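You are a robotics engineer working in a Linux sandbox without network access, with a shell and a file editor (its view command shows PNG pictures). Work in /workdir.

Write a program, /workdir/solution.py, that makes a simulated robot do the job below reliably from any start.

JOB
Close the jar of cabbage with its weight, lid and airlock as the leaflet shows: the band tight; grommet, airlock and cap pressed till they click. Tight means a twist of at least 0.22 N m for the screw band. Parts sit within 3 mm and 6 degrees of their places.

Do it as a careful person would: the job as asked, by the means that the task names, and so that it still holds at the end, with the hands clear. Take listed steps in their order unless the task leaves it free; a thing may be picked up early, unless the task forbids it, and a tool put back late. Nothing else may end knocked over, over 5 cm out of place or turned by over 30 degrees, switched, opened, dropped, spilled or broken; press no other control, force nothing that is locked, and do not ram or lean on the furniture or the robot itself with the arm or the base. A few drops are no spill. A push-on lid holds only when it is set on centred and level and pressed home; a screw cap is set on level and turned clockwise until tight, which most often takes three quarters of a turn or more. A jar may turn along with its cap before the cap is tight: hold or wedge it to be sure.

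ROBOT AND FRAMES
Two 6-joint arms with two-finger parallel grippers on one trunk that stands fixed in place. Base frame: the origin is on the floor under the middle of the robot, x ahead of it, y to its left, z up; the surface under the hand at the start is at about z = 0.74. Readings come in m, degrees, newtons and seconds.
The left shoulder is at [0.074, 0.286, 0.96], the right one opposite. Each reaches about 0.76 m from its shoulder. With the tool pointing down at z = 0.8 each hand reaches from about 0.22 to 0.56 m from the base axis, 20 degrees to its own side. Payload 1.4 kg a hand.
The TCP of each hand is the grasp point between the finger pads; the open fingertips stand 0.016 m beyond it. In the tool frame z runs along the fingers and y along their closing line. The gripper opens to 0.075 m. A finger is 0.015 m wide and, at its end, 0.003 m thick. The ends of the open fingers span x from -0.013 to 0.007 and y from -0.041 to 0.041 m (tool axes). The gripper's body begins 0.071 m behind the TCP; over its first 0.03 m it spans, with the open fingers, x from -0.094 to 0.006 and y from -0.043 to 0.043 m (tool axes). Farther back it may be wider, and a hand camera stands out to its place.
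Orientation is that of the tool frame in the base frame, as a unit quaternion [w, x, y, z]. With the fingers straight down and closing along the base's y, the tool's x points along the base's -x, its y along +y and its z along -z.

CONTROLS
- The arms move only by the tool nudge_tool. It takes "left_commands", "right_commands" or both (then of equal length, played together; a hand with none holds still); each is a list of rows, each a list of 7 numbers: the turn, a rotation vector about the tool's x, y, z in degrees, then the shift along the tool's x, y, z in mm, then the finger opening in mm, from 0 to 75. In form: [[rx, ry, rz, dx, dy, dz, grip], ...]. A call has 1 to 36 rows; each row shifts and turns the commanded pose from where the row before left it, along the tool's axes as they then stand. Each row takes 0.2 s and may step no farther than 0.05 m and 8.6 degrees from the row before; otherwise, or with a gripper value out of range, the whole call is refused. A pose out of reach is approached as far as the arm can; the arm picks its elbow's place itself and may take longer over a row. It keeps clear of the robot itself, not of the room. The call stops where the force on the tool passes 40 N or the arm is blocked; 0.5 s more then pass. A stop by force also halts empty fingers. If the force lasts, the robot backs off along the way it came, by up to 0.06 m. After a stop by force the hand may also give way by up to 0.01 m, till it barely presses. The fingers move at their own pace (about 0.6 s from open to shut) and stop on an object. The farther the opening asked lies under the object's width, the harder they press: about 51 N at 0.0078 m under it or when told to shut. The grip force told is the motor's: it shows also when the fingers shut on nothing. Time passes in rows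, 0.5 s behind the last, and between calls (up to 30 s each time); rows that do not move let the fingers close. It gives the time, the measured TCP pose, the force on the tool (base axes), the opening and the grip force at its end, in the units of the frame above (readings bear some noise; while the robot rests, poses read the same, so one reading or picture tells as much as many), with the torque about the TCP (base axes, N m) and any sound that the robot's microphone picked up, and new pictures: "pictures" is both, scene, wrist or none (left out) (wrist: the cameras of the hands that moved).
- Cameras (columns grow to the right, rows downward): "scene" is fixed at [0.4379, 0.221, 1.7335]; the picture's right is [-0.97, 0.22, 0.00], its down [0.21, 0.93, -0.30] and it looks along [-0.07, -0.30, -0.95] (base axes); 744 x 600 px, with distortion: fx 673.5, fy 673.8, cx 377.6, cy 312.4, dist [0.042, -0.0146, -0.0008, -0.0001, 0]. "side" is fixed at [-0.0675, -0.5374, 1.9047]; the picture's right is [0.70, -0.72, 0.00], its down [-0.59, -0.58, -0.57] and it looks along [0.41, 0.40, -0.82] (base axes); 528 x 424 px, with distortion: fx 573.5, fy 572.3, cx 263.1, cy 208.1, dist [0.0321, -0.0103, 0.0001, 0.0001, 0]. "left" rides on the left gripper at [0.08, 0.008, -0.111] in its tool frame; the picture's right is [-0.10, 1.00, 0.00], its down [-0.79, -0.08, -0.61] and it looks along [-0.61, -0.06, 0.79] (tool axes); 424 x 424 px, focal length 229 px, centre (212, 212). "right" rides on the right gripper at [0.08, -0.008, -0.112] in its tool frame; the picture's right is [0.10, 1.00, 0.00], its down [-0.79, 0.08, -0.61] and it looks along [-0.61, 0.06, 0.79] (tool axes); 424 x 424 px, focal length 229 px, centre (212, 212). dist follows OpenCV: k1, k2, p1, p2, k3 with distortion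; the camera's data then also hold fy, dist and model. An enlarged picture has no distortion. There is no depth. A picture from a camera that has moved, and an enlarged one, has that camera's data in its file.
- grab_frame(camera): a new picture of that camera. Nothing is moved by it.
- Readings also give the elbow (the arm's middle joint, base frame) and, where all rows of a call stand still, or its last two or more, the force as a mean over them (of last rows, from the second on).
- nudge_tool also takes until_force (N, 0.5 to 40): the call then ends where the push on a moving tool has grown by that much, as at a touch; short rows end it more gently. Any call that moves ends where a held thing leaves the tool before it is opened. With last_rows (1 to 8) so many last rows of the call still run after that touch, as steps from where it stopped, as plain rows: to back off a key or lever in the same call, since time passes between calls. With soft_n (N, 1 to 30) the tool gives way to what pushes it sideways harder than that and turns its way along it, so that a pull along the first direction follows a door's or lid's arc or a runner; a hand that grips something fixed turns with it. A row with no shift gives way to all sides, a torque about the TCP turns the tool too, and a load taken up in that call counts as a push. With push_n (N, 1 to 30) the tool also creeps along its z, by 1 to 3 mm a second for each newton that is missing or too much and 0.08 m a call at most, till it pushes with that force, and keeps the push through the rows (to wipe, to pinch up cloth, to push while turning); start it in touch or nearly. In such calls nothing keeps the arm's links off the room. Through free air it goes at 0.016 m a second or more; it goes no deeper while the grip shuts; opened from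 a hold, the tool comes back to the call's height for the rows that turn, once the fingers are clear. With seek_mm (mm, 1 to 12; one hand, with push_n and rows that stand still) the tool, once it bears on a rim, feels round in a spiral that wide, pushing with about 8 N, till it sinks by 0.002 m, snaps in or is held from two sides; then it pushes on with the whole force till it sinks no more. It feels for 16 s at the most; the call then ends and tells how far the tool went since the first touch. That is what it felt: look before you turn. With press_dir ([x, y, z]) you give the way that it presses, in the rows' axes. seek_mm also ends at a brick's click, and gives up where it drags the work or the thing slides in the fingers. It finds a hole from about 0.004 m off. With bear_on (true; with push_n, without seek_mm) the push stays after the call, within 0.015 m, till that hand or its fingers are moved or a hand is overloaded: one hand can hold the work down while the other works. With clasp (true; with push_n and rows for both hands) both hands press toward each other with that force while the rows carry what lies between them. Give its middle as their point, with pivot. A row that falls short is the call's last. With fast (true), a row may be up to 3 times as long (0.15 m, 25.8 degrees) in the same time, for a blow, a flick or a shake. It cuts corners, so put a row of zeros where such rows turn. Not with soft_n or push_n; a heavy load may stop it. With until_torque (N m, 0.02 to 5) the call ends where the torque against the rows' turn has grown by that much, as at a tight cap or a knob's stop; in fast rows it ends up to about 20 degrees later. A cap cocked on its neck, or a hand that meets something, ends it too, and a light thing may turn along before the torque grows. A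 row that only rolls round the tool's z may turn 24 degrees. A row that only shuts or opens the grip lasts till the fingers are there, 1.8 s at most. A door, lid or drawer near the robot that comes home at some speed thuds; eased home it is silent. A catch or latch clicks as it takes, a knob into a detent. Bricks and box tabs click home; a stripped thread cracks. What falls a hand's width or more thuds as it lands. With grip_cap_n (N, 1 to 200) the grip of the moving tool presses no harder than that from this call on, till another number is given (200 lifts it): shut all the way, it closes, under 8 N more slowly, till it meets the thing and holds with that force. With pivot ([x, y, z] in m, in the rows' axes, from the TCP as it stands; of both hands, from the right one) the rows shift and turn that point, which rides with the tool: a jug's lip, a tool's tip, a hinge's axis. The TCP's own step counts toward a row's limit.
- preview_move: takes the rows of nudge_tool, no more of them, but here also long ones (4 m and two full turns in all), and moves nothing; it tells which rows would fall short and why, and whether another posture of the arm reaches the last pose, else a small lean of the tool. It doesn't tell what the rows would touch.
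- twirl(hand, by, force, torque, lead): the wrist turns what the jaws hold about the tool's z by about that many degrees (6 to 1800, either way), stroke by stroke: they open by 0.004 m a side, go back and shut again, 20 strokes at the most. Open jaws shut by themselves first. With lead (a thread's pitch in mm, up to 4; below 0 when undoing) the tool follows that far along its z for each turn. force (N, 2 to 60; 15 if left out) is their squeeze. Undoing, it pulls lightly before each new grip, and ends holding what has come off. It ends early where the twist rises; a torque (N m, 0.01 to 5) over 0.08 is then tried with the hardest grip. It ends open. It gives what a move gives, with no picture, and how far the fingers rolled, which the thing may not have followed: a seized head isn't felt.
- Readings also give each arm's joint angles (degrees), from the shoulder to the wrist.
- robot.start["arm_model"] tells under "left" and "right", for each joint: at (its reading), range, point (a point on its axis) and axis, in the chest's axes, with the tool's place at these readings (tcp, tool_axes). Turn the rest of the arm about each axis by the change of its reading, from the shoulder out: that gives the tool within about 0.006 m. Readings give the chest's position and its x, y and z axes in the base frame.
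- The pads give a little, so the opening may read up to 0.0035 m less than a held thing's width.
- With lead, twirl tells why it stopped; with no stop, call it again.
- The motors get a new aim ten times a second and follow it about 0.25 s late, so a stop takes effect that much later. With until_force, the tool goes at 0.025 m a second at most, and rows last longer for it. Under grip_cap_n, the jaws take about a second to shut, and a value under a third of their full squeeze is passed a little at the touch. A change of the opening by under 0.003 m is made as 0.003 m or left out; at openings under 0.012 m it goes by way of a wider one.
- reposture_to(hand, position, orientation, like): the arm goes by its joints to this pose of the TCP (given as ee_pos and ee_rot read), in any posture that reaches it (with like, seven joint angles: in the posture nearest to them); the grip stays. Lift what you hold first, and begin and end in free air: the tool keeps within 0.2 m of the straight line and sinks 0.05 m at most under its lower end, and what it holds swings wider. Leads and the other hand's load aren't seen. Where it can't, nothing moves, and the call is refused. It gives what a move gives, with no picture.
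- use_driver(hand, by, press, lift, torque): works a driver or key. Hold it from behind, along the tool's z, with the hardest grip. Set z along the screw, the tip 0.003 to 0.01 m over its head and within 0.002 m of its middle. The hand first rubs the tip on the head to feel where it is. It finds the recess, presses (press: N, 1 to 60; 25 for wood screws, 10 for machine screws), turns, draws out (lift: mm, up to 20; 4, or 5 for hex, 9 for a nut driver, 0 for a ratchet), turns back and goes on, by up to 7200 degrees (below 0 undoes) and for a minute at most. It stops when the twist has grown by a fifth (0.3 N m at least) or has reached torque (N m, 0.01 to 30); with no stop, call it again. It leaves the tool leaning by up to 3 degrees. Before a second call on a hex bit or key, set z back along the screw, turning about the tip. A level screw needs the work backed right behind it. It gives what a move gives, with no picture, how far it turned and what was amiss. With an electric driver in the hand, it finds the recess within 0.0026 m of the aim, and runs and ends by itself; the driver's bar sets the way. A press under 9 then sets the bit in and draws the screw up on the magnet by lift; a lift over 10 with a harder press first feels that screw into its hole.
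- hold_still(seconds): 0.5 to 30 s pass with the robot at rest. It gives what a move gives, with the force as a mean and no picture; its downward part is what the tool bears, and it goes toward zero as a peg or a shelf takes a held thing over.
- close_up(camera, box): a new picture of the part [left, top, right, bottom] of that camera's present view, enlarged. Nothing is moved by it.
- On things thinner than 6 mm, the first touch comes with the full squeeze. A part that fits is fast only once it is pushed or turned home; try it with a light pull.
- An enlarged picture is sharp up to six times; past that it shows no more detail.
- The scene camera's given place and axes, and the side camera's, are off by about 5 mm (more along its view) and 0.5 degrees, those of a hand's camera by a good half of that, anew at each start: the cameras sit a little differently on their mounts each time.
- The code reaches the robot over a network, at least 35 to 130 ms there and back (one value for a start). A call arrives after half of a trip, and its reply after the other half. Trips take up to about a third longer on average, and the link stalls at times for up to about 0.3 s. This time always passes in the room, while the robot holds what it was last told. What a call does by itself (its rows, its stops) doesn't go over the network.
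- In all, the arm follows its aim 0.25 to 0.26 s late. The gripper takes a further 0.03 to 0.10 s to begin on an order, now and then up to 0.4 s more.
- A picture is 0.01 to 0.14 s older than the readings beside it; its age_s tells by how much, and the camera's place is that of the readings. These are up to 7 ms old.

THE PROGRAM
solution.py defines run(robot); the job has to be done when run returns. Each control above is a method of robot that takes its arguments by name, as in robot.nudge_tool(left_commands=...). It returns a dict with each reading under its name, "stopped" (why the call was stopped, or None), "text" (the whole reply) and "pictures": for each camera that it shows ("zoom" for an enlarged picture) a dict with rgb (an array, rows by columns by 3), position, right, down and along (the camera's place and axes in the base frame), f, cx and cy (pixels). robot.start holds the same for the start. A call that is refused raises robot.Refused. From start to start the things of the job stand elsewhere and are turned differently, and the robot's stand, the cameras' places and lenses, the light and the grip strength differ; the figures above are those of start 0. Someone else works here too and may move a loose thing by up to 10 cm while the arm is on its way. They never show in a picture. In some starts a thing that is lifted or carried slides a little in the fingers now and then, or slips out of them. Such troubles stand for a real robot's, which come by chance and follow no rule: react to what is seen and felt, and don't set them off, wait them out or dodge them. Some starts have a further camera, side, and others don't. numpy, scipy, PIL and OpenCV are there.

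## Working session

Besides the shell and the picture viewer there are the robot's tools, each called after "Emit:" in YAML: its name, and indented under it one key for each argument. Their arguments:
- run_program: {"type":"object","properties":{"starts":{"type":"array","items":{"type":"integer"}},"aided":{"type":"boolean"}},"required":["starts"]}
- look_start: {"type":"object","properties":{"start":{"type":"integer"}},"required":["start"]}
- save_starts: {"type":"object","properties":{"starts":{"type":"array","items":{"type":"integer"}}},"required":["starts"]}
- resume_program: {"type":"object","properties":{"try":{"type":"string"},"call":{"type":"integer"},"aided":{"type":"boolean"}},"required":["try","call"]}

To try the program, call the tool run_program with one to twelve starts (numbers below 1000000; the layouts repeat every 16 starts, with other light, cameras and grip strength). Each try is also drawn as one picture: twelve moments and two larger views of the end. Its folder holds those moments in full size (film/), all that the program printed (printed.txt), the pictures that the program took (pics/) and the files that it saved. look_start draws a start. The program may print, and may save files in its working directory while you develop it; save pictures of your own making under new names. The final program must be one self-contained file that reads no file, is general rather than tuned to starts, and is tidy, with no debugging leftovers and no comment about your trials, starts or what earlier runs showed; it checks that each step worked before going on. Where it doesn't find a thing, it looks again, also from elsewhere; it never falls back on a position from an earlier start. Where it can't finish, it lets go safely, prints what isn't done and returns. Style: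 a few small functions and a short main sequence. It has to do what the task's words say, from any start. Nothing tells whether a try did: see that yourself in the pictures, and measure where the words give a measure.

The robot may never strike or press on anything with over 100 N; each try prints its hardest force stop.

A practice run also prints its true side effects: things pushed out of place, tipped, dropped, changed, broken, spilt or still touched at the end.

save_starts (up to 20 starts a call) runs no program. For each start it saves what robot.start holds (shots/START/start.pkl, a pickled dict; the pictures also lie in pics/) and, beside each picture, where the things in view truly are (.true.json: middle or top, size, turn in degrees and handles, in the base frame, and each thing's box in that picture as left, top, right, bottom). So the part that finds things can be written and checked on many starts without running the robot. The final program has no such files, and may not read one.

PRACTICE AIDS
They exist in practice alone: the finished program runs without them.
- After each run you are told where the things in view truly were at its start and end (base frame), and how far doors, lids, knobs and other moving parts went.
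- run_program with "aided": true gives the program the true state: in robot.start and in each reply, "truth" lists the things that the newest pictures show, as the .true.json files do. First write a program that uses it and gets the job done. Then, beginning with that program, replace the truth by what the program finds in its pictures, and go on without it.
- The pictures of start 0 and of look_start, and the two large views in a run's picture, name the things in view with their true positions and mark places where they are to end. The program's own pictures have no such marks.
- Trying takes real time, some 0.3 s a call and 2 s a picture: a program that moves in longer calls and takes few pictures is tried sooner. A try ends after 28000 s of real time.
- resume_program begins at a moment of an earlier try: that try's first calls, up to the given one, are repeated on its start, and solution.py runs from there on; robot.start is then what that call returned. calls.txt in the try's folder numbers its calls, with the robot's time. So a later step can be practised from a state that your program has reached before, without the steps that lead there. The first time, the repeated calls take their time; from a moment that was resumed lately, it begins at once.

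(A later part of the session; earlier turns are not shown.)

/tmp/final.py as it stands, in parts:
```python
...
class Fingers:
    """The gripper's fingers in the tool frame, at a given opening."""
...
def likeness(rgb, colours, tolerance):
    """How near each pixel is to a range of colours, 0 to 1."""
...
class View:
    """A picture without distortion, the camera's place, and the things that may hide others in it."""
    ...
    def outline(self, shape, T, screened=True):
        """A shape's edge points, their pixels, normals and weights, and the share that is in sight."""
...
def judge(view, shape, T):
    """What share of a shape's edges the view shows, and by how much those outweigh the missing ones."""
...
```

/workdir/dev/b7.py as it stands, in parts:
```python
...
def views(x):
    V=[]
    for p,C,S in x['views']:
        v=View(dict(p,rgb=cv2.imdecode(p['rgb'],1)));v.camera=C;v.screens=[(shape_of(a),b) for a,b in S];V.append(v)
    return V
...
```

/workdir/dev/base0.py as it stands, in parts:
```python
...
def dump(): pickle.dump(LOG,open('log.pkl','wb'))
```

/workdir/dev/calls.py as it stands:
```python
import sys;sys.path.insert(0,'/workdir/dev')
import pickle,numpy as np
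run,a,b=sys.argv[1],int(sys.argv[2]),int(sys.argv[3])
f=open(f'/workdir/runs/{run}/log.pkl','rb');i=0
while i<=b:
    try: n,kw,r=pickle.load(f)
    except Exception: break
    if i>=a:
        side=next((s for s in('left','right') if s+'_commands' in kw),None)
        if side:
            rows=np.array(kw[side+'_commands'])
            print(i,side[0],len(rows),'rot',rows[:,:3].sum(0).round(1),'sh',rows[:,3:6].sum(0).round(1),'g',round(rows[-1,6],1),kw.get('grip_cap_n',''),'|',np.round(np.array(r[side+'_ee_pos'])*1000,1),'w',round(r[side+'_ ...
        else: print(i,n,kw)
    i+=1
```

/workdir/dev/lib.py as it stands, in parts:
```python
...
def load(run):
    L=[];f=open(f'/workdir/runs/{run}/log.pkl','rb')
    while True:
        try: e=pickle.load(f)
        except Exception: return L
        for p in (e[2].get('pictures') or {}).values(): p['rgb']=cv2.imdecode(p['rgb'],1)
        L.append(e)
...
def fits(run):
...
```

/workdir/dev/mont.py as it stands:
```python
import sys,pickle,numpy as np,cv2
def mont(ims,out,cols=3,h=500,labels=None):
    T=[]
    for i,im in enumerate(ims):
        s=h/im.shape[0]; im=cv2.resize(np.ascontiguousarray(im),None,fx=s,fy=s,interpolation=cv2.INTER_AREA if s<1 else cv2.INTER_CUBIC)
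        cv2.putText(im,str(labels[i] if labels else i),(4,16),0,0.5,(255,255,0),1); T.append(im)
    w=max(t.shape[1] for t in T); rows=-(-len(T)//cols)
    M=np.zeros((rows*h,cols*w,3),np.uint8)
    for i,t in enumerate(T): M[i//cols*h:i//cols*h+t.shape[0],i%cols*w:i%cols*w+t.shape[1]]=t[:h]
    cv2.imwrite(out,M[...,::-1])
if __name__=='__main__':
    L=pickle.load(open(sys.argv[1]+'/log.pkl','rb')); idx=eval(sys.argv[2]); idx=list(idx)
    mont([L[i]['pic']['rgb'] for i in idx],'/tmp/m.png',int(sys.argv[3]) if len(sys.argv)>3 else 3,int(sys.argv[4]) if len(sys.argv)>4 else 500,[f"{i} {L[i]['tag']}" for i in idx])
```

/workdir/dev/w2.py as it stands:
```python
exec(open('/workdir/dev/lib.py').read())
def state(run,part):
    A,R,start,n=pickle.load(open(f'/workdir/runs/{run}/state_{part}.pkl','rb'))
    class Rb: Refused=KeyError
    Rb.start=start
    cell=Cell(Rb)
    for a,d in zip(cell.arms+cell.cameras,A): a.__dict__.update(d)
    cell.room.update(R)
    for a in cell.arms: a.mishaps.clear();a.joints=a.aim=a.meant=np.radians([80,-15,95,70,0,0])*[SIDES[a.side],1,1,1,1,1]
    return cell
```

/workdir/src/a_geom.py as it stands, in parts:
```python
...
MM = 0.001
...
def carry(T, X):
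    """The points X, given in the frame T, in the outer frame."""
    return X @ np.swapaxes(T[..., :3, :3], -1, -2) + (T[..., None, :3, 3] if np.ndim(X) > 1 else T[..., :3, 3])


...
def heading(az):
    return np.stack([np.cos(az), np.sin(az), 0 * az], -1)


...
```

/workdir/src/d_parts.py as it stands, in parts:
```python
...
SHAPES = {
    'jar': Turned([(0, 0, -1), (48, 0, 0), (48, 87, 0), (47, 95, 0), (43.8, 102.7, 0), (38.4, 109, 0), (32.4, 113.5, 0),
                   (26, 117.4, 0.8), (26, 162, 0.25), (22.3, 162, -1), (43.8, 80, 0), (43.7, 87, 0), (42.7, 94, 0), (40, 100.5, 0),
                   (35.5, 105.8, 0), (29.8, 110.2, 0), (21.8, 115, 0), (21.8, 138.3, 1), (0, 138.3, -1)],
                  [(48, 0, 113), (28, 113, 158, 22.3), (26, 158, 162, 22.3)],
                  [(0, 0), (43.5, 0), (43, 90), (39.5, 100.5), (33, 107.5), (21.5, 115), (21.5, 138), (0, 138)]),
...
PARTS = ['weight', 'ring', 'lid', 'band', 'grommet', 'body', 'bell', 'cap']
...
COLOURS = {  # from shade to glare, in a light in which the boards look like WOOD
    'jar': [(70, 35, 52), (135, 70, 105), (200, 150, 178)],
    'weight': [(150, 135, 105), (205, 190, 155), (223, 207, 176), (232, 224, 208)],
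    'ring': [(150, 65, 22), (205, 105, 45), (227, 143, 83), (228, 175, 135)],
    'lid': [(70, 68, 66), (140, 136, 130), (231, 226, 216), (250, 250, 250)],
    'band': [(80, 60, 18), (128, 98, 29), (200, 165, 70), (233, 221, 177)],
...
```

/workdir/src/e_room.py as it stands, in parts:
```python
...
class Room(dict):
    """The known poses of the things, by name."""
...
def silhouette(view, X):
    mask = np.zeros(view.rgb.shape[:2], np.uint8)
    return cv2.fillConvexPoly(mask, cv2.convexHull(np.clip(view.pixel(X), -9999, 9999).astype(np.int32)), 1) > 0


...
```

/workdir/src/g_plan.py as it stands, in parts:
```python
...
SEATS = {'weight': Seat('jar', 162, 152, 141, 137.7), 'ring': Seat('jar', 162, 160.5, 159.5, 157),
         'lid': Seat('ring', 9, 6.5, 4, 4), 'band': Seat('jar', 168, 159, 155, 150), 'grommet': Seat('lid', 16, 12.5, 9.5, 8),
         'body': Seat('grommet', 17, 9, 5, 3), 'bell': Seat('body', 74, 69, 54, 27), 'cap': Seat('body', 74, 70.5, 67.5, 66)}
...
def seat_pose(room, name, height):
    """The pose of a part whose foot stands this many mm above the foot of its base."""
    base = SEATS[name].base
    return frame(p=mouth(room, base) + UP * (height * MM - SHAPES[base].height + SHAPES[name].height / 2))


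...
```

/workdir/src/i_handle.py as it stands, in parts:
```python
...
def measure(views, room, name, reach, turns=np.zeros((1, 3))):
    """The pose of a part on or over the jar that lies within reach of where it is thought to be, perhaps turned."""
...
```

```bash
cd /workdir; cat src/b_shapes.py | sed -n 1,110p; cat src/e_room.py
```

```text
# ---------------------------------------------------------------- shapes

def posed(centre, axis):
    return frame(rot(align(UP, unit(np.asarray(axis) + [1e-6, 0, 0]))), centre)


def tube_gap(P, radius, low, high, bore=-1.0):
    """Signed distance of points from a cylinder or tube about the z axis."""
    r, h = norm(P[..., :2]), np.abs(P[..., 2] - (low + high) / 2) - (high - low) / 2
    r = np.maximum(r - radius, bore - r)
    return np.hypot(np.maximum(r, 0), np.maximum(h, 0)) + np.minimum(np.maximum(r, h), 0)


def box_gap(P, half):
    d = np.abs(P) - half
    return norm(np.maximum(d, 0)) + np.minimum(d.max(-1), 0)


def strokes(corners, step):
    """Points and tangents along a chain of straight lines."""
    X, tangents = [], []
    for a, b in zip(corners[:-1], corners[1:]):
        n = max(1, round(norm(b - a) / step))
        X.append(a + np.outer((np.arange(n) + 0.5) / n, b - a))
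        tangents.append(np.tile(unit(b - a), (n, 1)))
    return np.concatenate(X), np.concatenate(tangents)


class Turned:
    """A solid of revolution about z, its origin at half height.

    profile: (radius, height, crispness of the circle there), anticlockwise, in mm.
    bulk: tubes (radius, from, to, bore) that enclose it. core: its opaque part, if it is see-through.
    """

    def __init__(self, profile, bulk, core=None):
        profile = np.array(profile, float)
        self.height = profile[:, 1].max() * MM
        self.bulk = np.array([(*tube, -1000)[:4] for tube in bulk]) * MM - [0, self.height / 2, self.height / 2, 0]
        self.corners, self.crisp = profile[:, :2] * MM - [0, self.height / 2], profile[:, 2]
        self.radius = self.corners[:, 0].max()
        self.size = np.hypot(self.radius, self.height / 2)
        self.step = min(2 * MM, self.size / 14)
        self.sides = np.roll(self.corners, -1, 0) - self.corners
        self.normals = unit(self.sides[:, ::-1] * [1, -1])
        self.convex = np.sum(np.roll(self.normals, 1, 0) * self.sides, 1) < 0
        counts = (2 * np.pi * self.corners[:, 0] / self.step).astype(int) * (self.crisp >= 0)
        self.circle = np.repeat(np.arange(len(counts)), counts)
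        self.phase = np.concatenate([(np.arange(n) + 0.5) / max(n, 1) for n in counts]) * 2 * np.pi
        self.clear = core is not None
        solid = np.zeros((int(self.height * 1e4) + 9, int(self.radius * 1e4) + 4), np.uint8)
        cv2.fillPoly(solid, [np.round(np.array(core or profile)[:, :2] * 10 + [0, 4]).astype(np.int32)], 1)
        self.solid = cv2.erode(solid, np.ones((3, 3), np.uint8)) > 0
        self.hull = np.array([k * r * heading(t) + h * UP for r, *ends, _ in self.bulk for h in ends
                              for k in (1, 0.75) for t in np.arange(16) * np.pi / 8])

    def gap(self, P):
        return np.min([tube_gap(P, *c) for c in self.bulk], 0)

    def contains(self, P):
        rows, columns = self.solid.shape
        return self.solid[np.clip(((P[..., 2] + self.height / 2) * 1e4 + 4.5).astype(int), 0, rows - 1),
                          np.clip((norm(P[..., :2]) * 1e4 + 0.5).astype(int), 0, columns - 1)]

    def edges(self, eye):
        """The points, tangents and weights of the edges seen from eye."""
        k, az, far = self.circle, np.arctan2(eye[1], eye[0]), norm(eye[:2]) + 1e-9
        out = heading(self.phase + az)
        X = [out * self.corners[k, :1] + UP * self.corners[k, 1:]]
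        sight = np.c_[np.sum((eye - X[0]) * out, 1), eye[2] - X[0][:, 2]]
        below, above = np.sum(self.normals[k - 1] * sight, 1), np.sum(self.normals[k] * sight, 1)
        crease = (below > 0) & (above > 0) | self.clear
        weights = [np.where((below * above < 0) & self.convex[k], 1, self.crisp[k] * crease)]
        tangents = [np.cross(UP, out)]
        for n, p, side, crisp in zip(self.normals, self.corners, self.sides, self.crisp):
            cos = (p[0] - n[1] * (eye[2] - p[1]) / n[0]) / far if n[0] > 0.2 and crisp >= 0 else 2
            count = round(norm(side) * far / norm(eye) / self.step)
            for sign in (1, -1) if abs(cos) < 1 and count else ():
                plane = np.array([heading(az + sign * np.arccos(cos)), UP])
                X.append((p + np.outer((np.arange(count) + 0.5) / count, side)) @ plane)
                tangents.append(np.tile(unit(side) @ plane, (count, 1)))
                weights.append(np.ones(count))
        X, tangents, weights = map(np.concatenate, (X, tangents, weights))
        keep = np.flatnonzero(weights)
        reach = np.r_[0.3, 0.6, np.arange(1, 2000 * self.size, 500 * self.step)] * MM
        keep = keep[~self.contains(X[keep, None] + unit(eye - X[keep])[:, None] * reach[:, None]).any(1)]
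        return X[keep], tangents[keep], weights[keep]


def hidden(X, eye, screens):
    """Which points lie behind one of the screens (shape, pose), seen from eye."""
    behind = np.zeros(len(X), bool)
    for screen, S in screens:
        P = carry(np.linalg.inv(S), X)
        sight = unit(carry(np.linalg.inv(S), eye) - P)
        reach = np.linspace(-1.5, 1.5, 60) * screen.size - np.sum(P * sight, 1)[:, None]
        behind |= screen.contains(P[:, None] + sight[:, None] * np.maximum(reach, MM)[..., None]).any(1)
    return behind


class Stack:
    """Things (shape, pose) that sit on one another, taken as one."""
    size, step = 0.04, 2 * MM

    def __init__(self, members):
        self.members = members

    def edges(self, eye):
        found = []
        for shape, T in self.members:
# ---------------------------------------------------------------- what stands where

class Room(dict):
    """The known poses of the things, by name."""

    def gap(self, P):
        """How far points are from the table, the things on it and the robot's stand."""
        gap = np.minimum(P[..., 2] - TABLE, box_gap(P - [0, 0, 0.6], np.array([0.185, 0.45, 0.29])))
        for name, T in self.items():
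            near = norm(P - T[:3, 3]) < SHAPES[name].size + 0.07
            gap[near] = np.minimum(gap[near], SHAPES[name].gap(carry(np.linalg.inv(T), P[near])))
        return gap

    def without(self, name):
        return Room({other: T for other, T in self.items() if other != name})

    def ground(self):
        return Room({name: self[name] for name in BOARDS if name in self})

    def fixtures(self):
        """The room without the parts that lie about."""
        return Room({name: T for name, T in self.items() if name not in PARTS or name in self.stacked()})

    def level(self, P):
        """The height of the table or board under points; a board's brink counts as table."""
        level = np.full(P.shape[:-1], TABLE)
        for name, T in self.ground().items():
            level[np.abs(carry(np.linalg.inv(T), P)[..., :2]).max(-1) < SHAPES[name].half[0] - 4 * MM] += Board.height
        return level

    def stacked(self):
        """The names of the jar and of the parts on it."""
        return [name for name, T in self.items() if name == 'jar' or name in PARTS and T[2, 3] > TABLE + 0.12
                and norm((T - self['jar'])[:2, 3]) < 0.03]

    def stack(self):
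        """The jar with the parts on it as one shape, and its pose, which is at the top one's middle."""
        names = self.stacked()
        top = frame(p=np.r_[self['jar'][:2, 3], max(TABLE + 0.15, *(self[name][2, 3] for name in names))])
        return Stack([(SHAPES[name], np.linalg.inv(top) @ self[name]) for name in names]), top

    def props(self, name, T):
        """How many other things a part touches, the table counted in."""
        P = carry(T, SHAPES[name].hull)
        gaps = [SHAPES[other].gap(carry(np.linalg.inv(S), P)) for other, S in self.items() if other != name]
        return sum(gap.min() < 4 * MM for gap in gaps + [P[:, 2] - TABLE])

    def rested(self, name, T, eye):
        """The pose, moved along the line of sight till the thing lies on the table or on a board."""
        shape, down = SHAPES[name], unit(T[:3, 3] - eye)
        if name not in PARTS:
            return shifted(T, down * (TABLE + shape.height / 2 - T[2, 3]) / down[2])
        hull = shape.hull
        if name in ('grommet', 'body') and T[2, 2] > 0.98 and self.without('lid board').level(T[None, :3, 3]) > TABLE:
            hull = hull[norm(hull[:, :2]) > shape.bulk[0, 0] + MM]
        steps = np.arange(-0.04, 0.04, 0.25 * MM)
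        P = carry(T, hull) + steps[:, None, None] * down
        free = (P[..., 2] > self.level(P)).all(1)
        landings = steps[:-1][free[:-1] & ~free[1:]]
        return shifted(T, down * min(landings, key=abs, default=0))


def silhouette(view, X):
    mask = np.zeros(view.rgb.shape[:2], np.uint8)
    return cv2.fillConvexPoly(mask, cv2.convexHull(np.clip(view.pixel(X), -9999, 9999).astype(np.int32)), 1) > 0


def balance(view, room):
    """The gains that make the boards in view look like WOOD."""
    tops = [silhouette(view, carry(room[b], SHAPES[b].hull)) for b in BOARDS if b in room]
    pixels = view.rgb[np.any(tops, 0) & (likeness(view.rgb, COLOURS[BOARDS[0]], 0.08) > 0.3)] if tops else []
    return WOOD / np.median(pixels, 0) if len(pixels) > 300 else np.ones(3)


def plain(view, region, tolerance):
    """How near each pixel is to the commonest colour of a region, in light or shade."""
    return likeness(view.rgb, np.median(view.rgb[region], 0) * np.array([[0.3], [1.1]]), tolerance)


def spots(view, room, name):
    """Points on the table where the colour of a thing stands out, the likeliest first."""
    shape, far = SHAPES[name], 0.9 if name == 'leaflet' else 0.78
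    area = silhouette(view, np.array([[x, y, TABLE] for x in (0.15, far) for y in (-0.6, 0.6)]))
    if not area.any():
        return
    background = plain(view, area, 0.04)
    _, labels, sizes, _ = cv2.connectedComponentsWithStats(cv2.erode(np.uint8(background > 0.4), np.ones((3, 3))))
    large = np.isin(labels, 1 + np.flatnonzero(sizes[1:, 4] > 0.2 * sizes[1:, 4].max(initial=0)))
    if large.any():
        area &= cv2.fillConvexPoly(np.zeros(area.shape, np.uint8), cv2.convexHull(cv2.findNonZero(np.uint8(large))), 1) > 0
    for other, T in room.items():
        covered = silhouette(view, carry(T, SHAPES[other].hull * 1.08))
        if other in BOARDS and name not in BOARDS and covered.any():
            background = np.maximum(background, plain(view, covered, 0.025) * cv2.dilate(np.uint8(covered), np.ones((7, 7))))
        elif other != name:
            area &= ~covered
    width = (0.04 if name == 'jar' else shape.size) * view.scale(np.array([0.45, 0, TABLE]))
    score = area * likeness(view.rgb, COLOURS[name], 0.045 if name in PARTS else 0.07) * (1 - background)
    if name in PARTS:
        around = cv2.medianBlur(np.uint8(view.rgb.clip(0, 255)), min(int(5 * width) | 1, 255))
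        score *= 1 - np.exp(-100 * norm(np.log((view.rgb + 8) / (around + 8.0))) ** 2)
    score = cv2.GaussianBlur(np.float32(score), (0, 0), 0.45 * width)
    while score.max() > 0.06:
        u = np.unravel_index(score.argmax(), score.shape)[::-1]
        yield view.at_height(np.array(u, float), TABLE + (0.018 if name in PARTS else shape.height / 2))
        cv2.circle(score, tuple(map(int, u)), int(1.5 * width), 0, -1)


def attitudes(name):
    """The orientations in which a thing may be found."""
    if name not in PARTS:
        return rot(np.outer({'jar': [0], 'leaflet': np.arange(-60, 61, 2)}.get(name, np.arange(0, 90, 2)), UP) * RAD)
    tilts = np.linspace(0, np.pi, 2 * int(np.clip(SHAPES[name].size / 0.0035, 5, 10)) + 1)
    axes = [np.sin(t) * heading(az) + np.cos(t) * UP for t in tilts
            for az in np.linspace(0, 2 * np.pi, 1 + int(2 * len(tilts) * np.sin(t)), endpoint=False)]
    return posed(np.zeros(3), np.array(axes))[:, :3, :3]


def end_evidence(view, T):
    """How well the end of the bell that a view shows suits a pose, -1 to 1: only the closed end is evenly shaded."""
    facing = unit(view.eye - T[:3, 3]) @ T[:3, 2]
    X = carry(T, np.concatenate([r * MM * heading(np.arange(16) * np.pi / 8) for r in (2, 4.5, 7)]))
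    X += np.sign(facing) * T[:3, 2] * SHAPES['bell'].height / 2
    if abs(facing) < 0.35 or hidden(X, view.eye, view.screens).mean() > 0.1:
        return 0.0
    low, high = np.percentile(cv2.remap(view.rgb, np.float32(view.pixel(X))[None], None, cv2.INTER_LINEAR).mean(2) + 5, [10, 90])
    return np.sign(facing) * np.clip((0.45 - np.log(high / low)) / 0.2, -1, 1)


def polish(views, room, name, poses):
    """Fits a resting part to views that show it at these poses, and marks down poses in which it would hardly stay.

    The share is that of the last view."""
    shape, T = SHAPES[name], poses[0]
    poses = [room.rested(name, S, view.eye) for view, S in zip(views, poses)]
    views, T = [view.showing(S, poses[0]) for view, S in zip(views, poses)], poses[0]
    if abs(T[2, 2]) < 0.999:
        T = fit(views, shape, T, belief(0.006, 0.2, axis=T[:3, 2]), slack=2 * MM).pose
    axis, sway, tilt = T[:3, 2], 0.1, angle(T[:3, 2], UP) / RAD
    rest = min(RESTS[name], key=lambda r: abs(r - tilt))
    if abs(rest - tilt) < 13:
        axis, sway = unit(axis * [1, 1, 0]) * np.sin(rest * RAD) + UP * np.cos(rest * RAD), 0.02 if rest % 180 else 0.005
    T = room.rested(name, posed(T[:3, 3], axis), views[0].eye)
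    prior = belief([0.01, 0.01, 0.001], sway, axis=axis)
    matches = [fit([view], shape, sweep(view, shape, [T], 2.5 * MM, 0.2)[0], prior, slack=0.8 * MM) for view in views]
    match = matches[0]
    if len(views) > 1:
        match = fit([view.showing(m.pose, match.pose) for view, m in zip(views, matches)], shape, match.pose, prior, slack=0.8 * MM)
    if sway < 0.1:
        odds = 0.9 if rest > 90 else 1.0
    else:
        odds = 0.8 if room.props(name, match.pose) > 1 else 0.4
    ends = sum(end_evidence(view, m.pose) * m.share for view, m in zip(views, matches) if name == 'bell')
    return Match(match.pose, matches[-1].share, match.evidence - (1 - odds) * abs(match.evidence) + 1.2 * ends)


def recognise(views, room, name, spot):
    """The poses of a thing near a spot that suit the views, the best first."""
    shape = SHAPES[name]
    for view in views:
        if name == 'leaflet':
            view.rgb = cv2.morphologyEx(view.rgb, cv2.MORPH_CLOSE, np.ones((9, 9)))
        if name not in ('body', 'jar'):
            view.favour(COLOURS[name])
    scores, found = zip(*[slide(view, shape, frame(attitudes(name), spot), min(0.9 * shape.size, 0.15)) for view in views])
    options = np.swapaxes(found, 0, 1)[np.argsort(-np.sum(scores, 0))]
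    tried = [poses for poses in options if abs(poses[0, 2, 2]) > 0.999 and name in PARTS]
    for poses in options[:80]:
        if len(tried) < (14 if name in PARTS else 4) and all(norm(difference(poses[0], S[0]) * np.repeat([250, 3], 3)) > 1 for S in tried):
            tried.append(poses)
    if name in PARTS:
        matches = [polish(views, room, name, poses) for poses in tried]
    else:
        prior = belief([0.02, 0.02, 0.015 if name in BOARDS else 1e-3], 1e-4, 1e-4 if name == 'jar' else 0.1)
        matches = [fit(views, shape, room.rested(name, poses[0], views[0].eye), prior, slack=shape.step) for poses in tried]
    return sorted(matches, key=lambda match: -match.evidence)


class Camera:
    """A fixed camera, with what is known of the error in its place and of its colour cast."""

    def __init__(self, robot, name):
        self.robot, self.name, self.wide = robot, name, View(robot.start['pictures'][name])
        self.told, self.shift, self.gains = self.wide.camera, np.zeros(3), np.ones(3)

    def place(self, told=None):
        return shifted(self.told, self.shift)

    def screens(self):
        return []

    def sees(self, point):
        self.wide.camera = self.place()
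        return self.wide.box(point, 0.03) is not None

    def look(self, centre=None, radius=None):
        """A picture of a ball of space, or of all that the camera sees."""
        self.wide.camera = self.place()
        box = [0, 0, *self.wide.extent.tolist()] if centre is None else self.wide.box(centre, radius)
        if box is None:
            raise Failed(f'the place is out of the {self.name} camera\'s sight')
        view = View(self.robot.close_up(camera=self.name, box=box)['pictures']['zoom'], self.gains)
        view.camera = self.place(view.camera)
        view.screens = self.screens()
        return view

    def look_at(self, room, name, margin):
        """A picture of one part, with the other things as screens."""
        centre, radius = room[name][:3, 3], SHAPES[name].size + margin
        view = self.look(centre, radius)
        view.screens += [(SHAPES[other], T) for other, T in room.items() if other not in (name, 'leaflet')
                         and norm(np.cross(T[:3, 3] - centre, unit(view.eye - centre))) < radius + SHAPES[other].size]
        return view
```

```bash
cd /workdir; cat dev/lib.py | head -40; cat > dev/c1.py <<'EOF'
import sys,glob
exec(open('/workdir/dev/w2.py').read())
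import pickle
def recs(p):
    with open(p,'rb') as f:
        while True:
            try: yield pickle.load(f)
            except EOFError: return
def hue(view,name,T,tol=0.07):
    _,u,_,w,_=view.outline(SHAPES[name],T)
    if len(u)<5: return 0
    m=cv2.dilate(np.float32(likeness(view.rgb,COLOURS[name],tol)),np.ones((9,9)))
    return float(m[u[:,1].astype(int),u[:,0].astype(int)]@w/w.sum())
out=[]
for d in sorted(sum([glob.glob(f'/workdir/runs/{r}') for r in sys.argv[2:]],[])):
    run=os.path.basename(d)
    F=[r for r in recs(d+'/fits.pkl') if r[0]=='measure']
    S={p:pickle.load(open(f'{d}/state_{p}.pkl','rb')) for p in PARTS if os.path.exists(f'{d}/state_{p}.pkl')}
    want={}
    for k,p in enumerate(PARTS):
        nxt=PARTS[k+1] if k<7 else None
        if nxt and nxt not in S: continue
        c=[r for r in F if r[1]==p and (not nxt or r[2][-1][0]<=S[nxt][3])]
        if c: want[p]=c[-1]
    ns={v[0] for r in want.values() for v in r[2]}
    pics={i:e['pictures']['zoom'] for i,(nm,kw,e) in enumerate(recs(d+'/log.pkl')) if i in ns}
    cams={i:kw['camera'] for i,(nm,kw,e) in enumerate(recs(d+'/log.pkl')) if i in ns}
    for k,p in enumerate(PARTS):
        if p not in want: continue
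        nxt=PARTS[k+1] if k<7 else None
        r=want[p];A=S[nxt or p][0];views=[]
        for n,cam,scr in r[2]:
            pic=dict(pics[n],rgb=cv2.imdecode(pics[n]['rgb'],1))
            v=View(pic,A[0 if cams[n]=='left' else 1]['gains']);v.camera=cam
            v.screens=[(SHAPES[a] if isinstance(a,str) else Fingers(a),b) for a,b in scr];views.append(v)
        T=Room(S[nxt][1])[p] if nxt and p!='grommet' and p!='body' else r[4][0]
        row=[run,p,1,np.mean([judge(v,SHAPES[p],T)[0] for v in views]),[[hue(v,p,T,t) for v in views] for t in (0.045,0.07)],0]
        out.append(row)
        if nxt:
            room=Room(S[nxt][1]);room[nxt]=seat_pose(room,nxt,SEATS[nxt].home)
            m=measure(views,room,nxt,10*MM,np.r_[[[0,0,0]],0.2*heading(np.arange(6)*np.pi/3)])
            out.append([run,nxt,0,m.share,[[hue(v,nxt,m.pose,t) for v in views] for t in (0.045,0.07)],(m.pose-room[nxt])[2,3]/MM])
    pickle.dump(out,open(sys.argv[1],'wb'))
EOF
export OMP_NUM_THREADS=1; (time timeout 550 python3 dev/c1.py /tmp/c1a.pkl '056_start*') 2>&1 | tail -5 & (timeout 550 python3 dev/c1.py /tmp/c1b.pkl '062_start*') 2>&1 | tail -5; wait
```

```text
import glob,pickle,sys,json,time,os
for _f in sorted(glob.glob('/workdir/src/*.py')): exec(compile(open(_f).read(),_f,'exec'))
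sys.path.insert(0,'/workdir/dev')
from mont import mont
np.set_printoptions(precision=2,suppress=True,linewidth=200)
TN={'fermenting jar':'jar','clay weight':'weight','sealing ring':'ring','pierced lid':'lid','screw band':'band','rubber grommet':'grommet','airlock body':'body','float bell':'bell','airlock cap':'cap','lid board':'lid board','airlock board':'airlock board','airlock leaflet':'leaflet'}
def truth(n):
    t={}
    for k in (n%16,n%16+16):
        for f in glob.glob(f'/workdir/shots/{k}/pics/*.true.json'):
            t.update({TN[x['name']]:x for x in json.load(open(f))['things'] if x['name'] in TN})
    return t
def overlay(v,items,crop=None,z=1,gamma=0.7):
    im=cv2.resize((255*(v.rgb/255.)**gamma).astype(np.uint8),None,fx=z,fy=z,interpolation=cv2.INTER_CUBIC)
    for sh,T in items:
        X,u,n,w,_=v.outline(sh,T)
        for p,k in zip((u+.5)*z-.5,w): cv2.circle(im,tuple(np.round(p*16).astype(int)),10,(0,255,0) if k>=1 else (255,0,255),-1,cv2.LINE_AA,4)
    if crop:
        sh,T=items[0];r=sh.size*v.scale(T[:3,3])*crop*z;c=v.pixel(T[:3,3])*z
        im=cv2.warpAffine(im,np.array([[1,0,int(r-c[0])],[0,1,int(r-c[1])]],float),(int(2*r),int(2*r)))
    return im
def grid(v,T,R,H,k=8,gamma=.7):
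    a=T[:3,2];e=unit(np.cross(a,v.eye-T[:3,3]));r,h=np.meshgrid(np.arange(-R*k,R*k)/k,np.arange((H+5)*k,-5*k,-1)/k)
    u=v.pixel(T[:3,3]+(r[...,None]*e+(h[...,None]-H/2)*a)*MM).astype(np.float32)
    im=cv2.remap((255*(v.rgb/255)**gamma).astype(np.uint8),u,None,cv2.INTER_CUBIC)
    for hh in range(0,int(H)+5,5):
        y=int((H+5-hh)*k);cv2.putText(im,str(hh),(0,y+4),0,.4,(255,255,0))
        for rr in range(-int(R//5)*5,int(R),5): cv2.circle(im,(int((R+rr)*k),y),1,(255,0,0),-1)
    return im
def sub(f,a,b):
    s=open(f).read();assert a in s,(f,a);open(f,'w').write(s.replace(a,b))
def dots(v,sh,T,crop=1.25,size=330,more=()):
    z=size/(2*crop*sh.size*v.scale(T[:3,3]));c=v.pixel(T[:3,3]);A=np.array([[z,0,size/2-c[0]*z],[0,z,size/2-c[1]*z]])
    im=cv2.warpAffine(np.clip(255*(v.rgb/255)**.8,0,255).astype(np.uint8),A,(size,size),flags=cv2.INTER_CUBIC)
    for sh,T in [(sh,T),*more]:
      X,u,n,w,_=v.outline(sh,T)
      if len(X)==0: continue
      sp=max(.13*sh.step*v.scale(T[:3,3]),1);o,s=v.crossings(u,n,int(2.5*sp)+2);m=(s*np.exp(-.5*(o/sp)**2)).max(1)
      for p,k in zip(u@A[:,:2].T+A[:,2],m): cv2.circle(im,tuple(np.round(p*16).astype(int)),20,(int(255*(1-k)),int(255*k),0),-1,cv2.LINE_AA,4)
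    return im

real	0m56.358s
user	0m54.198s
sys	0m1.247s
```

```bash
cd /workdir; cat > dev/c2.py <<'EOF'
import pickle,numpy as np
np.set_printoptions(precision=2,suppress=True,linewidth=200)
o=pickle.load(open('/tmp/c1a.pkl','rb'))+pickle.load(open('/tmp/c1b.pkl','rb'))
for p in ['weight','ring','lid','band','grommet','body','bell','cap']:
    for pres in (1,0):
        r=[x for x in o if x[1]==p and x[2]==pres and x[5]>-3]
        if r:
            q=[0,10,50,100] if pres else [0,50,90,100]
            print(p,pres,len(r),'share',np.percentile([x[3] for x in r],q),'hue45',np.percentile([np.mean(x[4][0]) for x in r],q),'hue70',np.percentile([np.mean(x[4][1]) for x in r],q))
EOF
python3 dev/c2.py
```

```text
weight 1 24 share [0.56 0.6  0.65 0.74] hue45 [0.5  0.58 0.68 0.86] hue70 [0.67 0.76 0.83 0.94]
ring 1 23 share [0.77 0.83 0.84 0.88] hue45 [0.8  0.82 0.87 0.93] hue70 [0.9  0.91 0.94 0.97]
lid 1 23 share [0.71 0.78 0.8  0.91] hue45 [0.46 0.65 0.73 0.87] hue70 [0.61 0.78 0.83 0.92]
lid 0 2 share [0.34 0.35 0.37 0.37] hue45 [0.17 0.22 0.27 0.28] hue70 [0.3  0.34 0.38 0.39]
band 1 23 share [0.72 0.77 0.81 0.88] hue45 [0.88 0.9  0.92 0.96] hue70 [0.94 0.95 0.96 0.98]
band 0 2 share [0.26 0.26 0.27 0.27] hue45 [0.07 0.12 0.17 0.18] hue70 [0.23 0.3  0.35 0.36]
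grommet 1 22 share [0.8  0.83 0.87 0.93] hue45 [0.44 0.56 0.77 0.93] hue70 [0.65 0.74 0.89 0.97]
body 1 22 share [0.66 0.68 0.73 0.77] hue45 [0.33 0.44 0.67 0.8 ] hue70 [0.54 0.63 0.81 0.9 ]
body 0 12 share [0.17 0.23 0.27 0.28] hue45 [0.03 0.28 0.52 0.57] hue70 [0.19 0.5  0.7  0.73]
bell 1 22 share [0.55 0.6  0.69 0.78] hue45 [0.45 0.5  0.66 0.86] hue70 [0.64 0.68 0.82 0.94]
bell 0 8 share [0.42 0.45 0.49 0.55] hue45 [0.03 0.4  0.65 0.87] hue70 [0.18 0.61 0.81 0.94]
cap 1 21 share [0.59 0.84 0.88 0.91] hue45 [0.01 0.88 0.91 0.96] hue70 [0.1  0.95 0.96 0.98]
cap 0 5 share [0.27 0.36 0.45 0.49] hue45 [0.   0.   0.01 0.01] hue70 [0.03 0.06 0.1  0.11]
```

```bash
cd /workdir; sed -i 's/likeness(view.rgb,COLOURS\[name\],tol)/likeness(view.rgb,COLOURS[name][:3],tol)/; s/(0.045,0.07)/(0.03,0.045)/g' dev/c1.py; sed -i 's/hue45/h30/;s/hue70/h45/; s/ and x\[5\]>-3//' dev/c2.py; export OMP_NUM_THREADS=1; (timeout 550 python3 dev/c1.py /tmp/c1a.pkl '056_start*') 2>&1 | tail -5 & (timeout 550 python3 dev/c1.py /tmp/c1b.pkl '062_start*') 2>&1 | tail -5; wait; python3 dev/c2.py; grep -n "bell" runs/065_start175/out.txt runs/065_start178/out.txt | grep -E "INSPECT|not seen" | head -20
```

```text
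weight 1 24 share [0.56 0.6  0.65 0.74] h30 [0.28 0.31 0.47 0.74] h45 [0.42 0.48 0.65 0.85]
ring 1 23 share [0.77 0.83 0.84 0.88] h30 [0.41 0.49 0.64 0.84] h45 [0.53 0.62 0.76 0.91]
ring 0 24 share [0.39 0.52 0.54 0.56] h30 [0. 0. 0. 0.] h45 [0.   0.   0.   0.01]
lid 1 23 share [0.71 0.78 0.8  0.91] h30 [0.33 0.45 0.54 0.75] h45 [0.45 0.6  0.69 0.84]
lid 0 23 share [0.32 0.36 0.39 0.41] h30 [0.05 0.16 0.24 0.27] h45 [0.13 0.25 0.32 0.39]
band 1 23 share [0.72 0.77 0.81 0.88] h30 [0.45 0.5  0.56 0.76] h45 [0.56 0.63 0.7  0.84]
band 0 23 share [0.26 0.34 0.39 0.42] h30 [0.   0.   0.01 0.03] h45 [0.   0.   0.01 0.06]
grommet 1 22 share [0.8  0.83 0.87 0.93] h30 [0.25 0.42 0.6  0.87] h45 [0.44 0.56 0.77 0.93]
grommet 0 23 share [0.18 0.56 0.61 0.73] h30 [0.04 0.3  0.49 0.72] h45 [0.14 0.52 0.66 0.78]
body 1 22 share [0.66 0.68 0.73 0.77] h30 [0.18 0.32 0.53 0.67] h45 [0.33 0.44 0.67 0.8 ]
body 0 22 share [0.17 0.24 0.28 0.34] h30 [0.   0.17 0.41 0.43] h45 [0.03 0.33 0.52 0.59]
bell 1 22 share [0.55 0.6  0.69 0.78] h30 [0.08 0.14 0.21 0.36] h45 [0.24 0.26 0.38 0.56]
bell 0 22 share [0.4  0.45 0.54 0.58] h30 [0.   0.   0.08 0.26] h45 [0.   0.03 0.22 0.36]
cap 1 21 share [0.59 0.84 0.88 0.91] h30 [0.   0.75 0.83 0.91] h45 [0.   0.87 0.91 0.95]
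cap 0 22 share [0.27 0.36 0.44 0.49] h30 [0.   0.   0.   0.01] h45 [0.   0.   0.01 0.01]
runs/065_start175/out.txt:368:bell: the bell is not seen on the jar
runs/065_start175/out.txt:385:bell: the bell is not seen on the jar
runs/065_start175/out.txt:392:  [1213] INSPECT bell [ 6.5 42.7  3.4] TRUE [-214. -198.   -5.] t89
runs/065_start175/out.txt:399:bell: the bell is not seen on the jar
runs/065_start175/out.txt:406:bell: the bell is not seen on the jar
runs/065_start175/out.txt:413:bell: the bell is not seen on the jar
runs/065_start175/out.txt:420:bell: the bell is not seen on the jar
runs/065_start175/out.txt:427:bell: the bell is not seen on the jar
runs/065_start175/out.txt:434:bell: the bell is not seen on the jar
runs/065_start175/out.txt:441:bell: the bell is not seen on the jar
runs/065_start175/out.txt:448:bell: the bell is not seen on the jar
runs/065_start175/out.txt:455:  [1443] INSPECT bell [ 8.  38.1  1. ] TRUE [-214. -198.   -5.] t89
runs/065_start175/out.txt:462:bell: the bell is not seen on the jar
runs/065_start175/out.txt:469:bell: the bell is not seen on the jar
runs/065_start175/out.txt:476:bell: the bell is not seen on the jar
runs/065_start175/out.txt:483:bell: the bell is not seen on the jar
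runs/065_start175/out.txt:490:bell: the bell is not seen on the jar
runs/065_start175/out.txt:497:  [1591] INSPECT bell [ 3.1 24.   4.6] TRUE [-214. -198.   -5.] t89
runs/065_start178/out.txt:313:  [1001] INSPECT bell [ 5.  44.1  4.7] TRUE [ -40. -122.   12.] t90
runs/065_start178/out.txt:320:bell: the bell is not seen on the jar
```

```bash
cd /workdir; python3 - <<'EOF'
s=open('dev/c1.py').read()
a=s.index('    _,u,_,w,_=view.outline');b=s.index('out=[]')
s=s[:a]+"    return float(likeness(view.rgb[silhouette(view,carry(T,SHAPES[name].hull))],COLOURS[name][:3],tol).mean())\n"+s[b:]
s=s.replace('(0.03,0.045)','(0.045,0.06)')
open('dev/c1.py','w').write(s)
EOF
sed -i 's/h45/h60/;s/h30/h45/' dev/c2.py;export OMP_NUM_THREADS=1; (timeout 550 python3 dev/c1.py /tmp/c1a.pkl '056_start*') 2>&1 | tail -5 & (timeout 550 python3 dev/c1.py /tmp/c1b.pkl '062_start*') 2>&1 | tail -5; wait; python3 dev/c2.py
```

```text
weight 1 24 share [0.56 0.6  0.65 0.74] h45 [0.26 0.28 0.39 0.61] h60 [0.38 0.42 0.52 0.73]
ring 1 23 share [0.77 0.83 0.84 0.88] h45 [0.34 0.39 0.48 0.6 ] h60 [0.44 0.5  0.57 0.67]
ring 0 24 share [0.39 0.52 0.54 0.56] h45 [0. 0. 0. 0.] h60 [0.   0.01 0.02 0.02]
lid 1 23 share [0.71 0.78 0.8  0.91] h45 [0.21 0.31 0.45 0.68] h60 [0.31 0.42 0.59 0.77]
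lid 0 23 share [0.32 0.36 0.39 0.41] h45 [0.01 0.03 0.06 0.07] h60 [0.03 0.06 0.09 0.11]
band 1 23 share [0.72 0.77 0.81 0.88] h45 [0.52 0.57 0.59 0.62] h60 [0.58 0.63 0.64 0.66]
band 0 23 share [0.26 0.34 0.39 0.42] h45 [0.   0.   0.   0.01] h60 [0.   0.01 0.02 0.02]
grommet 1 22 share [0.8  0.83 0.87 0.93] h45 [0.17 0.23 0.37 0.47] h60 [0.33 0.38 0.5  0.59]
grommet 0 23 share [0.18 0.56 0.61 0.73] h45 [0.1  0.16 0.22 0.22] h60 [0.15 0.25 0.31 0.32]
body 1 22 share [0.66 0.68 0.73 0.77] h45 [0.13 0.25 0.44 0.65] h60 [0.23 0.35 0.57 0.74]
body 0 22 share [0.17 0.24 0.28 0.34] h45 [0.01 0.21 0.4  0.43] h60 [0.06 0.3  0.51 0.52]
bell 1 22 share [0.55 0.6  0.69 0.78] h45 [0.12 0.16 0.22 0.28] h60 [0.24 0.28 0.36 0.47]
bell 0 22 share [0.4  0.45 0.54 0.58] h45 [0.   0.02 0.23 0.31] h60 [0.02 0.11 0.38 0.46]
cap 1 21 share [0.59 0.84 0.88 0.91] h45 [0.   0.69 0.77 0.86] h60 [0.   0.8  0.85 0.91]
cap 0 22 share [0.27 0.36 0.44 0.49] h45 [0. 0. 0. 0.] h60 [0. 0. 0. 0.]
```

```bash
cd /workdir; grep -n -A32 "===== grommet" runs/065_start176/out.txt | cut -c1-170; python3 dev/calls.py 065_start176 804 840 | cut -c1-200
```

```text
255:===== grommet 804 cpu 299
256-  [808] jar 0.7 [-1.29  0.68] [0.415, -0.057, 0.821] -113.0 0
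257-  [814] recognise grommet 2 sh 0.31 ev -0.8 riv -0.8 t114 [ 0.23 -0.07]
258-  [818] recognise grommet 1 sh 0.38 ev 0.3 riv 0.2 t63 [0.64 0.08]
259-  [819] recognise grommet 1 sh 0.87 ev 2.3 riv 1.2 t0 [ 0.51 -0.27]
260-grommet: the right arm has no clear way
261-  [823] jar 0.7 [ 0. -0.] [0.415, -0.057, 0.821] -113.0 0
262-grommet: the right arm has no clear way
263-  [828] jar 0.7 [-0.   -0.01] [0.415, -0.057, 0.821] -113.0 0
264-grommet: the right arm has no clear way
265-  [834] jar 0.7 [0. 0.] [0.415, -0.057, 0.821] -113.0 0
266-grommet: the right arm has no clear way
267-  [839] jar 0.7 [ 0.01 -0.01] [0.415, -0.057, 0.821] -113.0 0
268-grommet: the right arm has no clear way
269-  [844] jar 0.7 [-0.01 -0.  ] [0.415, -0.057, 0.821] -113.0 0
270-grommet: the right arm has no clear way
271-  [850] jar 0.7 [ 0.01 -0.  ] [0.415, -0.057, 0.821] -113.0 0
272-grommet: the right arm has no clear way
273-  [855] jar 0.7 [-0.01  0.01] [0.415, -0.057, 0.821] -113.0 0
274-grommet: the right arm has no clear way
275-  [860] jar 0.7 [ 0. -0.] [0.415, -0.057, 0.821] -113.0 0
276-grommet: the right arm has no clear way
277-  [866] jar 0.7 [ 0.01 -0.  ] [0.415, -0.057, 0.821] -113.0 0
278-grommet: the right arm has no clear way
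279-  [871] jar 0.7 [-0. -0.] [0.415, -0.057, 0.821] -113.0 0
280-grommet: the right arm has no clear way
281-  [877] jar 0.7 [-0.01  0.  ] [0.415, -0.057, 0.821] -113.0 0
282-grommet: the right arm has no clear way
283-  [882] jar 0.7 [-0. -0.] [0.415, -0.057, 0.821] -113.0 0
284-grommet: the right arm has no clear way
285-  [887] jar 0.7 [ 0.01 -0.01] [0.415, -0.057, 0.821] -113.0 0
286-grommet: the right arm has no clear way
287-  [894] jar 0.7 [-0.  0.] [0.415, -0.057, 0.821] -113.0 0
804 close_up {'camera': 'right', 'box': [149, 89, 247, 187]}
805 l 36 rot [-58.4  18.4 -66.5] sh [-97.9 746.6  -5.8] g 75.0  | [ 193.3  560.4 1071.3] w 75.1 0.1 [0.5, 0.0, -0.5]  
806 l 7 rot [ -5.9   1.9 -11.7] sh [ 16.6  80.3 -21.9] g 75.0  | [ 108.3  561.5 1083.7] w 75.1 0.0 [0.2, 0.4, -0.1]  
807 r 29 rot [ 76.1  -3.1 123. ] sh [ 174.3 -339.4 -202.4] g 75.0  | [ 101.9 -556.9 1081.1] w 74.4 0.1 [1.8, -0.6, 0.9]  
808 close_up {'camera': 'scene', 'box': [269, 242, 451, 425]}
809 close_up {'camera': 'scene', 'box': [0, 0, 744, 600]}
810 close_up {'camera': 'scene', 'box': [257, 246, 310, 299]}
811 l 36 rot [ 90.6  -5.3 162.5] sh [-261.9 -530.1  418.3] g 75.0  | [329.1  53.9 865.6] w 75.1 0.1 [-1.1, 0.3, -0.1]  
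812 l 5 rot [ 8.3 -3.  13. ] sh [-38.2 -31.7  53.2] g 75.0  | [276.6   4.7 847.6] w 75.1 0.0 [0.2, 0.8, 0.4]  
813 close_up {'camera': 'left', 'box': [0, 0, 424, 424]}
814 close_up {'camera': 'left', 'box': [175, 108, 250, 183]}
815 l 36 rot [ -92.8    9.9 -159.6] sh [ 335.1  463.  -480.7] g 75.0  | [ 162.3  561.3 1065.5] w 75.1 0.0 [-0.3, -1.1, -0.4]  
816 l 5 rot [ -8.1  -1.2 -14.7] sh [  8.6  49.9 -24.5] g 75.0  | [ 108.9  561.8 1084.2] w 75.1 0.0 [-0.2, -0.3, -0.1]  
817 close_up {'camera': 'scene', 'box': [0, 0, 744, 600]}
818 close_up {'camera': 'scene', 'box': [494, 375, 586, 466]}
819 close_up {'camera': 'scene', 'box': [229, 456, 325, 551]}
820 close_up {'camera': 'scene', 'box': [250, 476, 311, 537]}
821 l 1 rot [0.1 0.4 0.8] sh [-0.3 -2.7  2.9] g 75.0  | [ 109.7  561.8 1084.2] w 75.1 0.0 [-1.1, 0.6, -0.8]  
822 r 1 rot [-0.2  1.3 -0.7] sh [ 6.4 -3.3  2.6] g 75.0  | [  98.1 -555.3 1077.6] w 74.4 0.0 [1.4, -0.8, 0.5]  
823 close_up {'camera': 'scene', 'box': [269, 241, 451, 423]}
824 close_up {'camera': 'scene', 'box': [0, 0, 744, 600]}
825 close_up {'camera': 'scene', 'box': [250, 476, 311, 537]}
826 l 1 rot [-0.2 -0.1  0.2] sh [-0.1 -0.8  0.1] g 75.0  | [ 109.8  561.8 1084.3] w 75.1 0.0 [-0.3, -0.6, -1.0]  
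827 r 1 rot [0.2 0.7 0.2] sh [ 3.7 -3.4  2. ] g 75.0  | [  93.5 -553.5 1074.4] w 74.4 0.1 [0.1, -0.4, 0.3]  
828 close_up {'camera': 'scene', 'box': [269, 241, 451, 423]}
829 close_up {'camera': 'scene', 'box': [0, 0, 744, 600]}
830 close_up {'camera': 'scene', 'box': [250, 476, 311, 537]}
831 l 1 rot [-0. -0. -0.] sh [-0.1 -0.1 -0.1] g 75.0  | [ 110.2  561.6 1084.5] w 75.1 0.1 [-0.4, -0.1, -0.3]  
832 r 1 rot [0.2 0.6 0.1] sh [ 3.8 -4.2  1.6] g 75.0  | [  89.  -551.6 1071. ] w 74.4 0.1 [0.3, -0.7, -0.2]  
833 r 5 rot [-0.2 -2.6  0.3] sh [-13.6  11.   -6.9] g 75.0  | [ 101.  -555.6 1080.5] w 74.4 0.1 [-0.4, -0.1, -0.3]  
834 close_up {'camera': 'scene', 'box': [269, 241, 451, 423]}
835 close_up {'camera': 'scene', 'box': [0, 0, 744, 600]}
836 close_up {'camera': 'scene', 'box': [250, 476, 311, 537]}
837 l 1 rot [-0. -0. -0.] sh [ 0.  -0.4 -0.2] g 75.0  | [ 110.3  561.6 1084.5] w 75.1 0.1 [-0.3, 0.1, 0.3]  
838 r 1 rot [ 0.1  1.6 -0.2] sh [ 8.  -4.   2.4] g 75.0  | [  97.9 -554.7 1078.6] w 74.4 0.1 [-0.5, -0.9, 1.0]  
839 close_up {'camera': 'scene', 'box': [269, 241, 451, 423]}
840 close_up {'camera': 'scene', 'box': [0, 0, 744, 600]}
```

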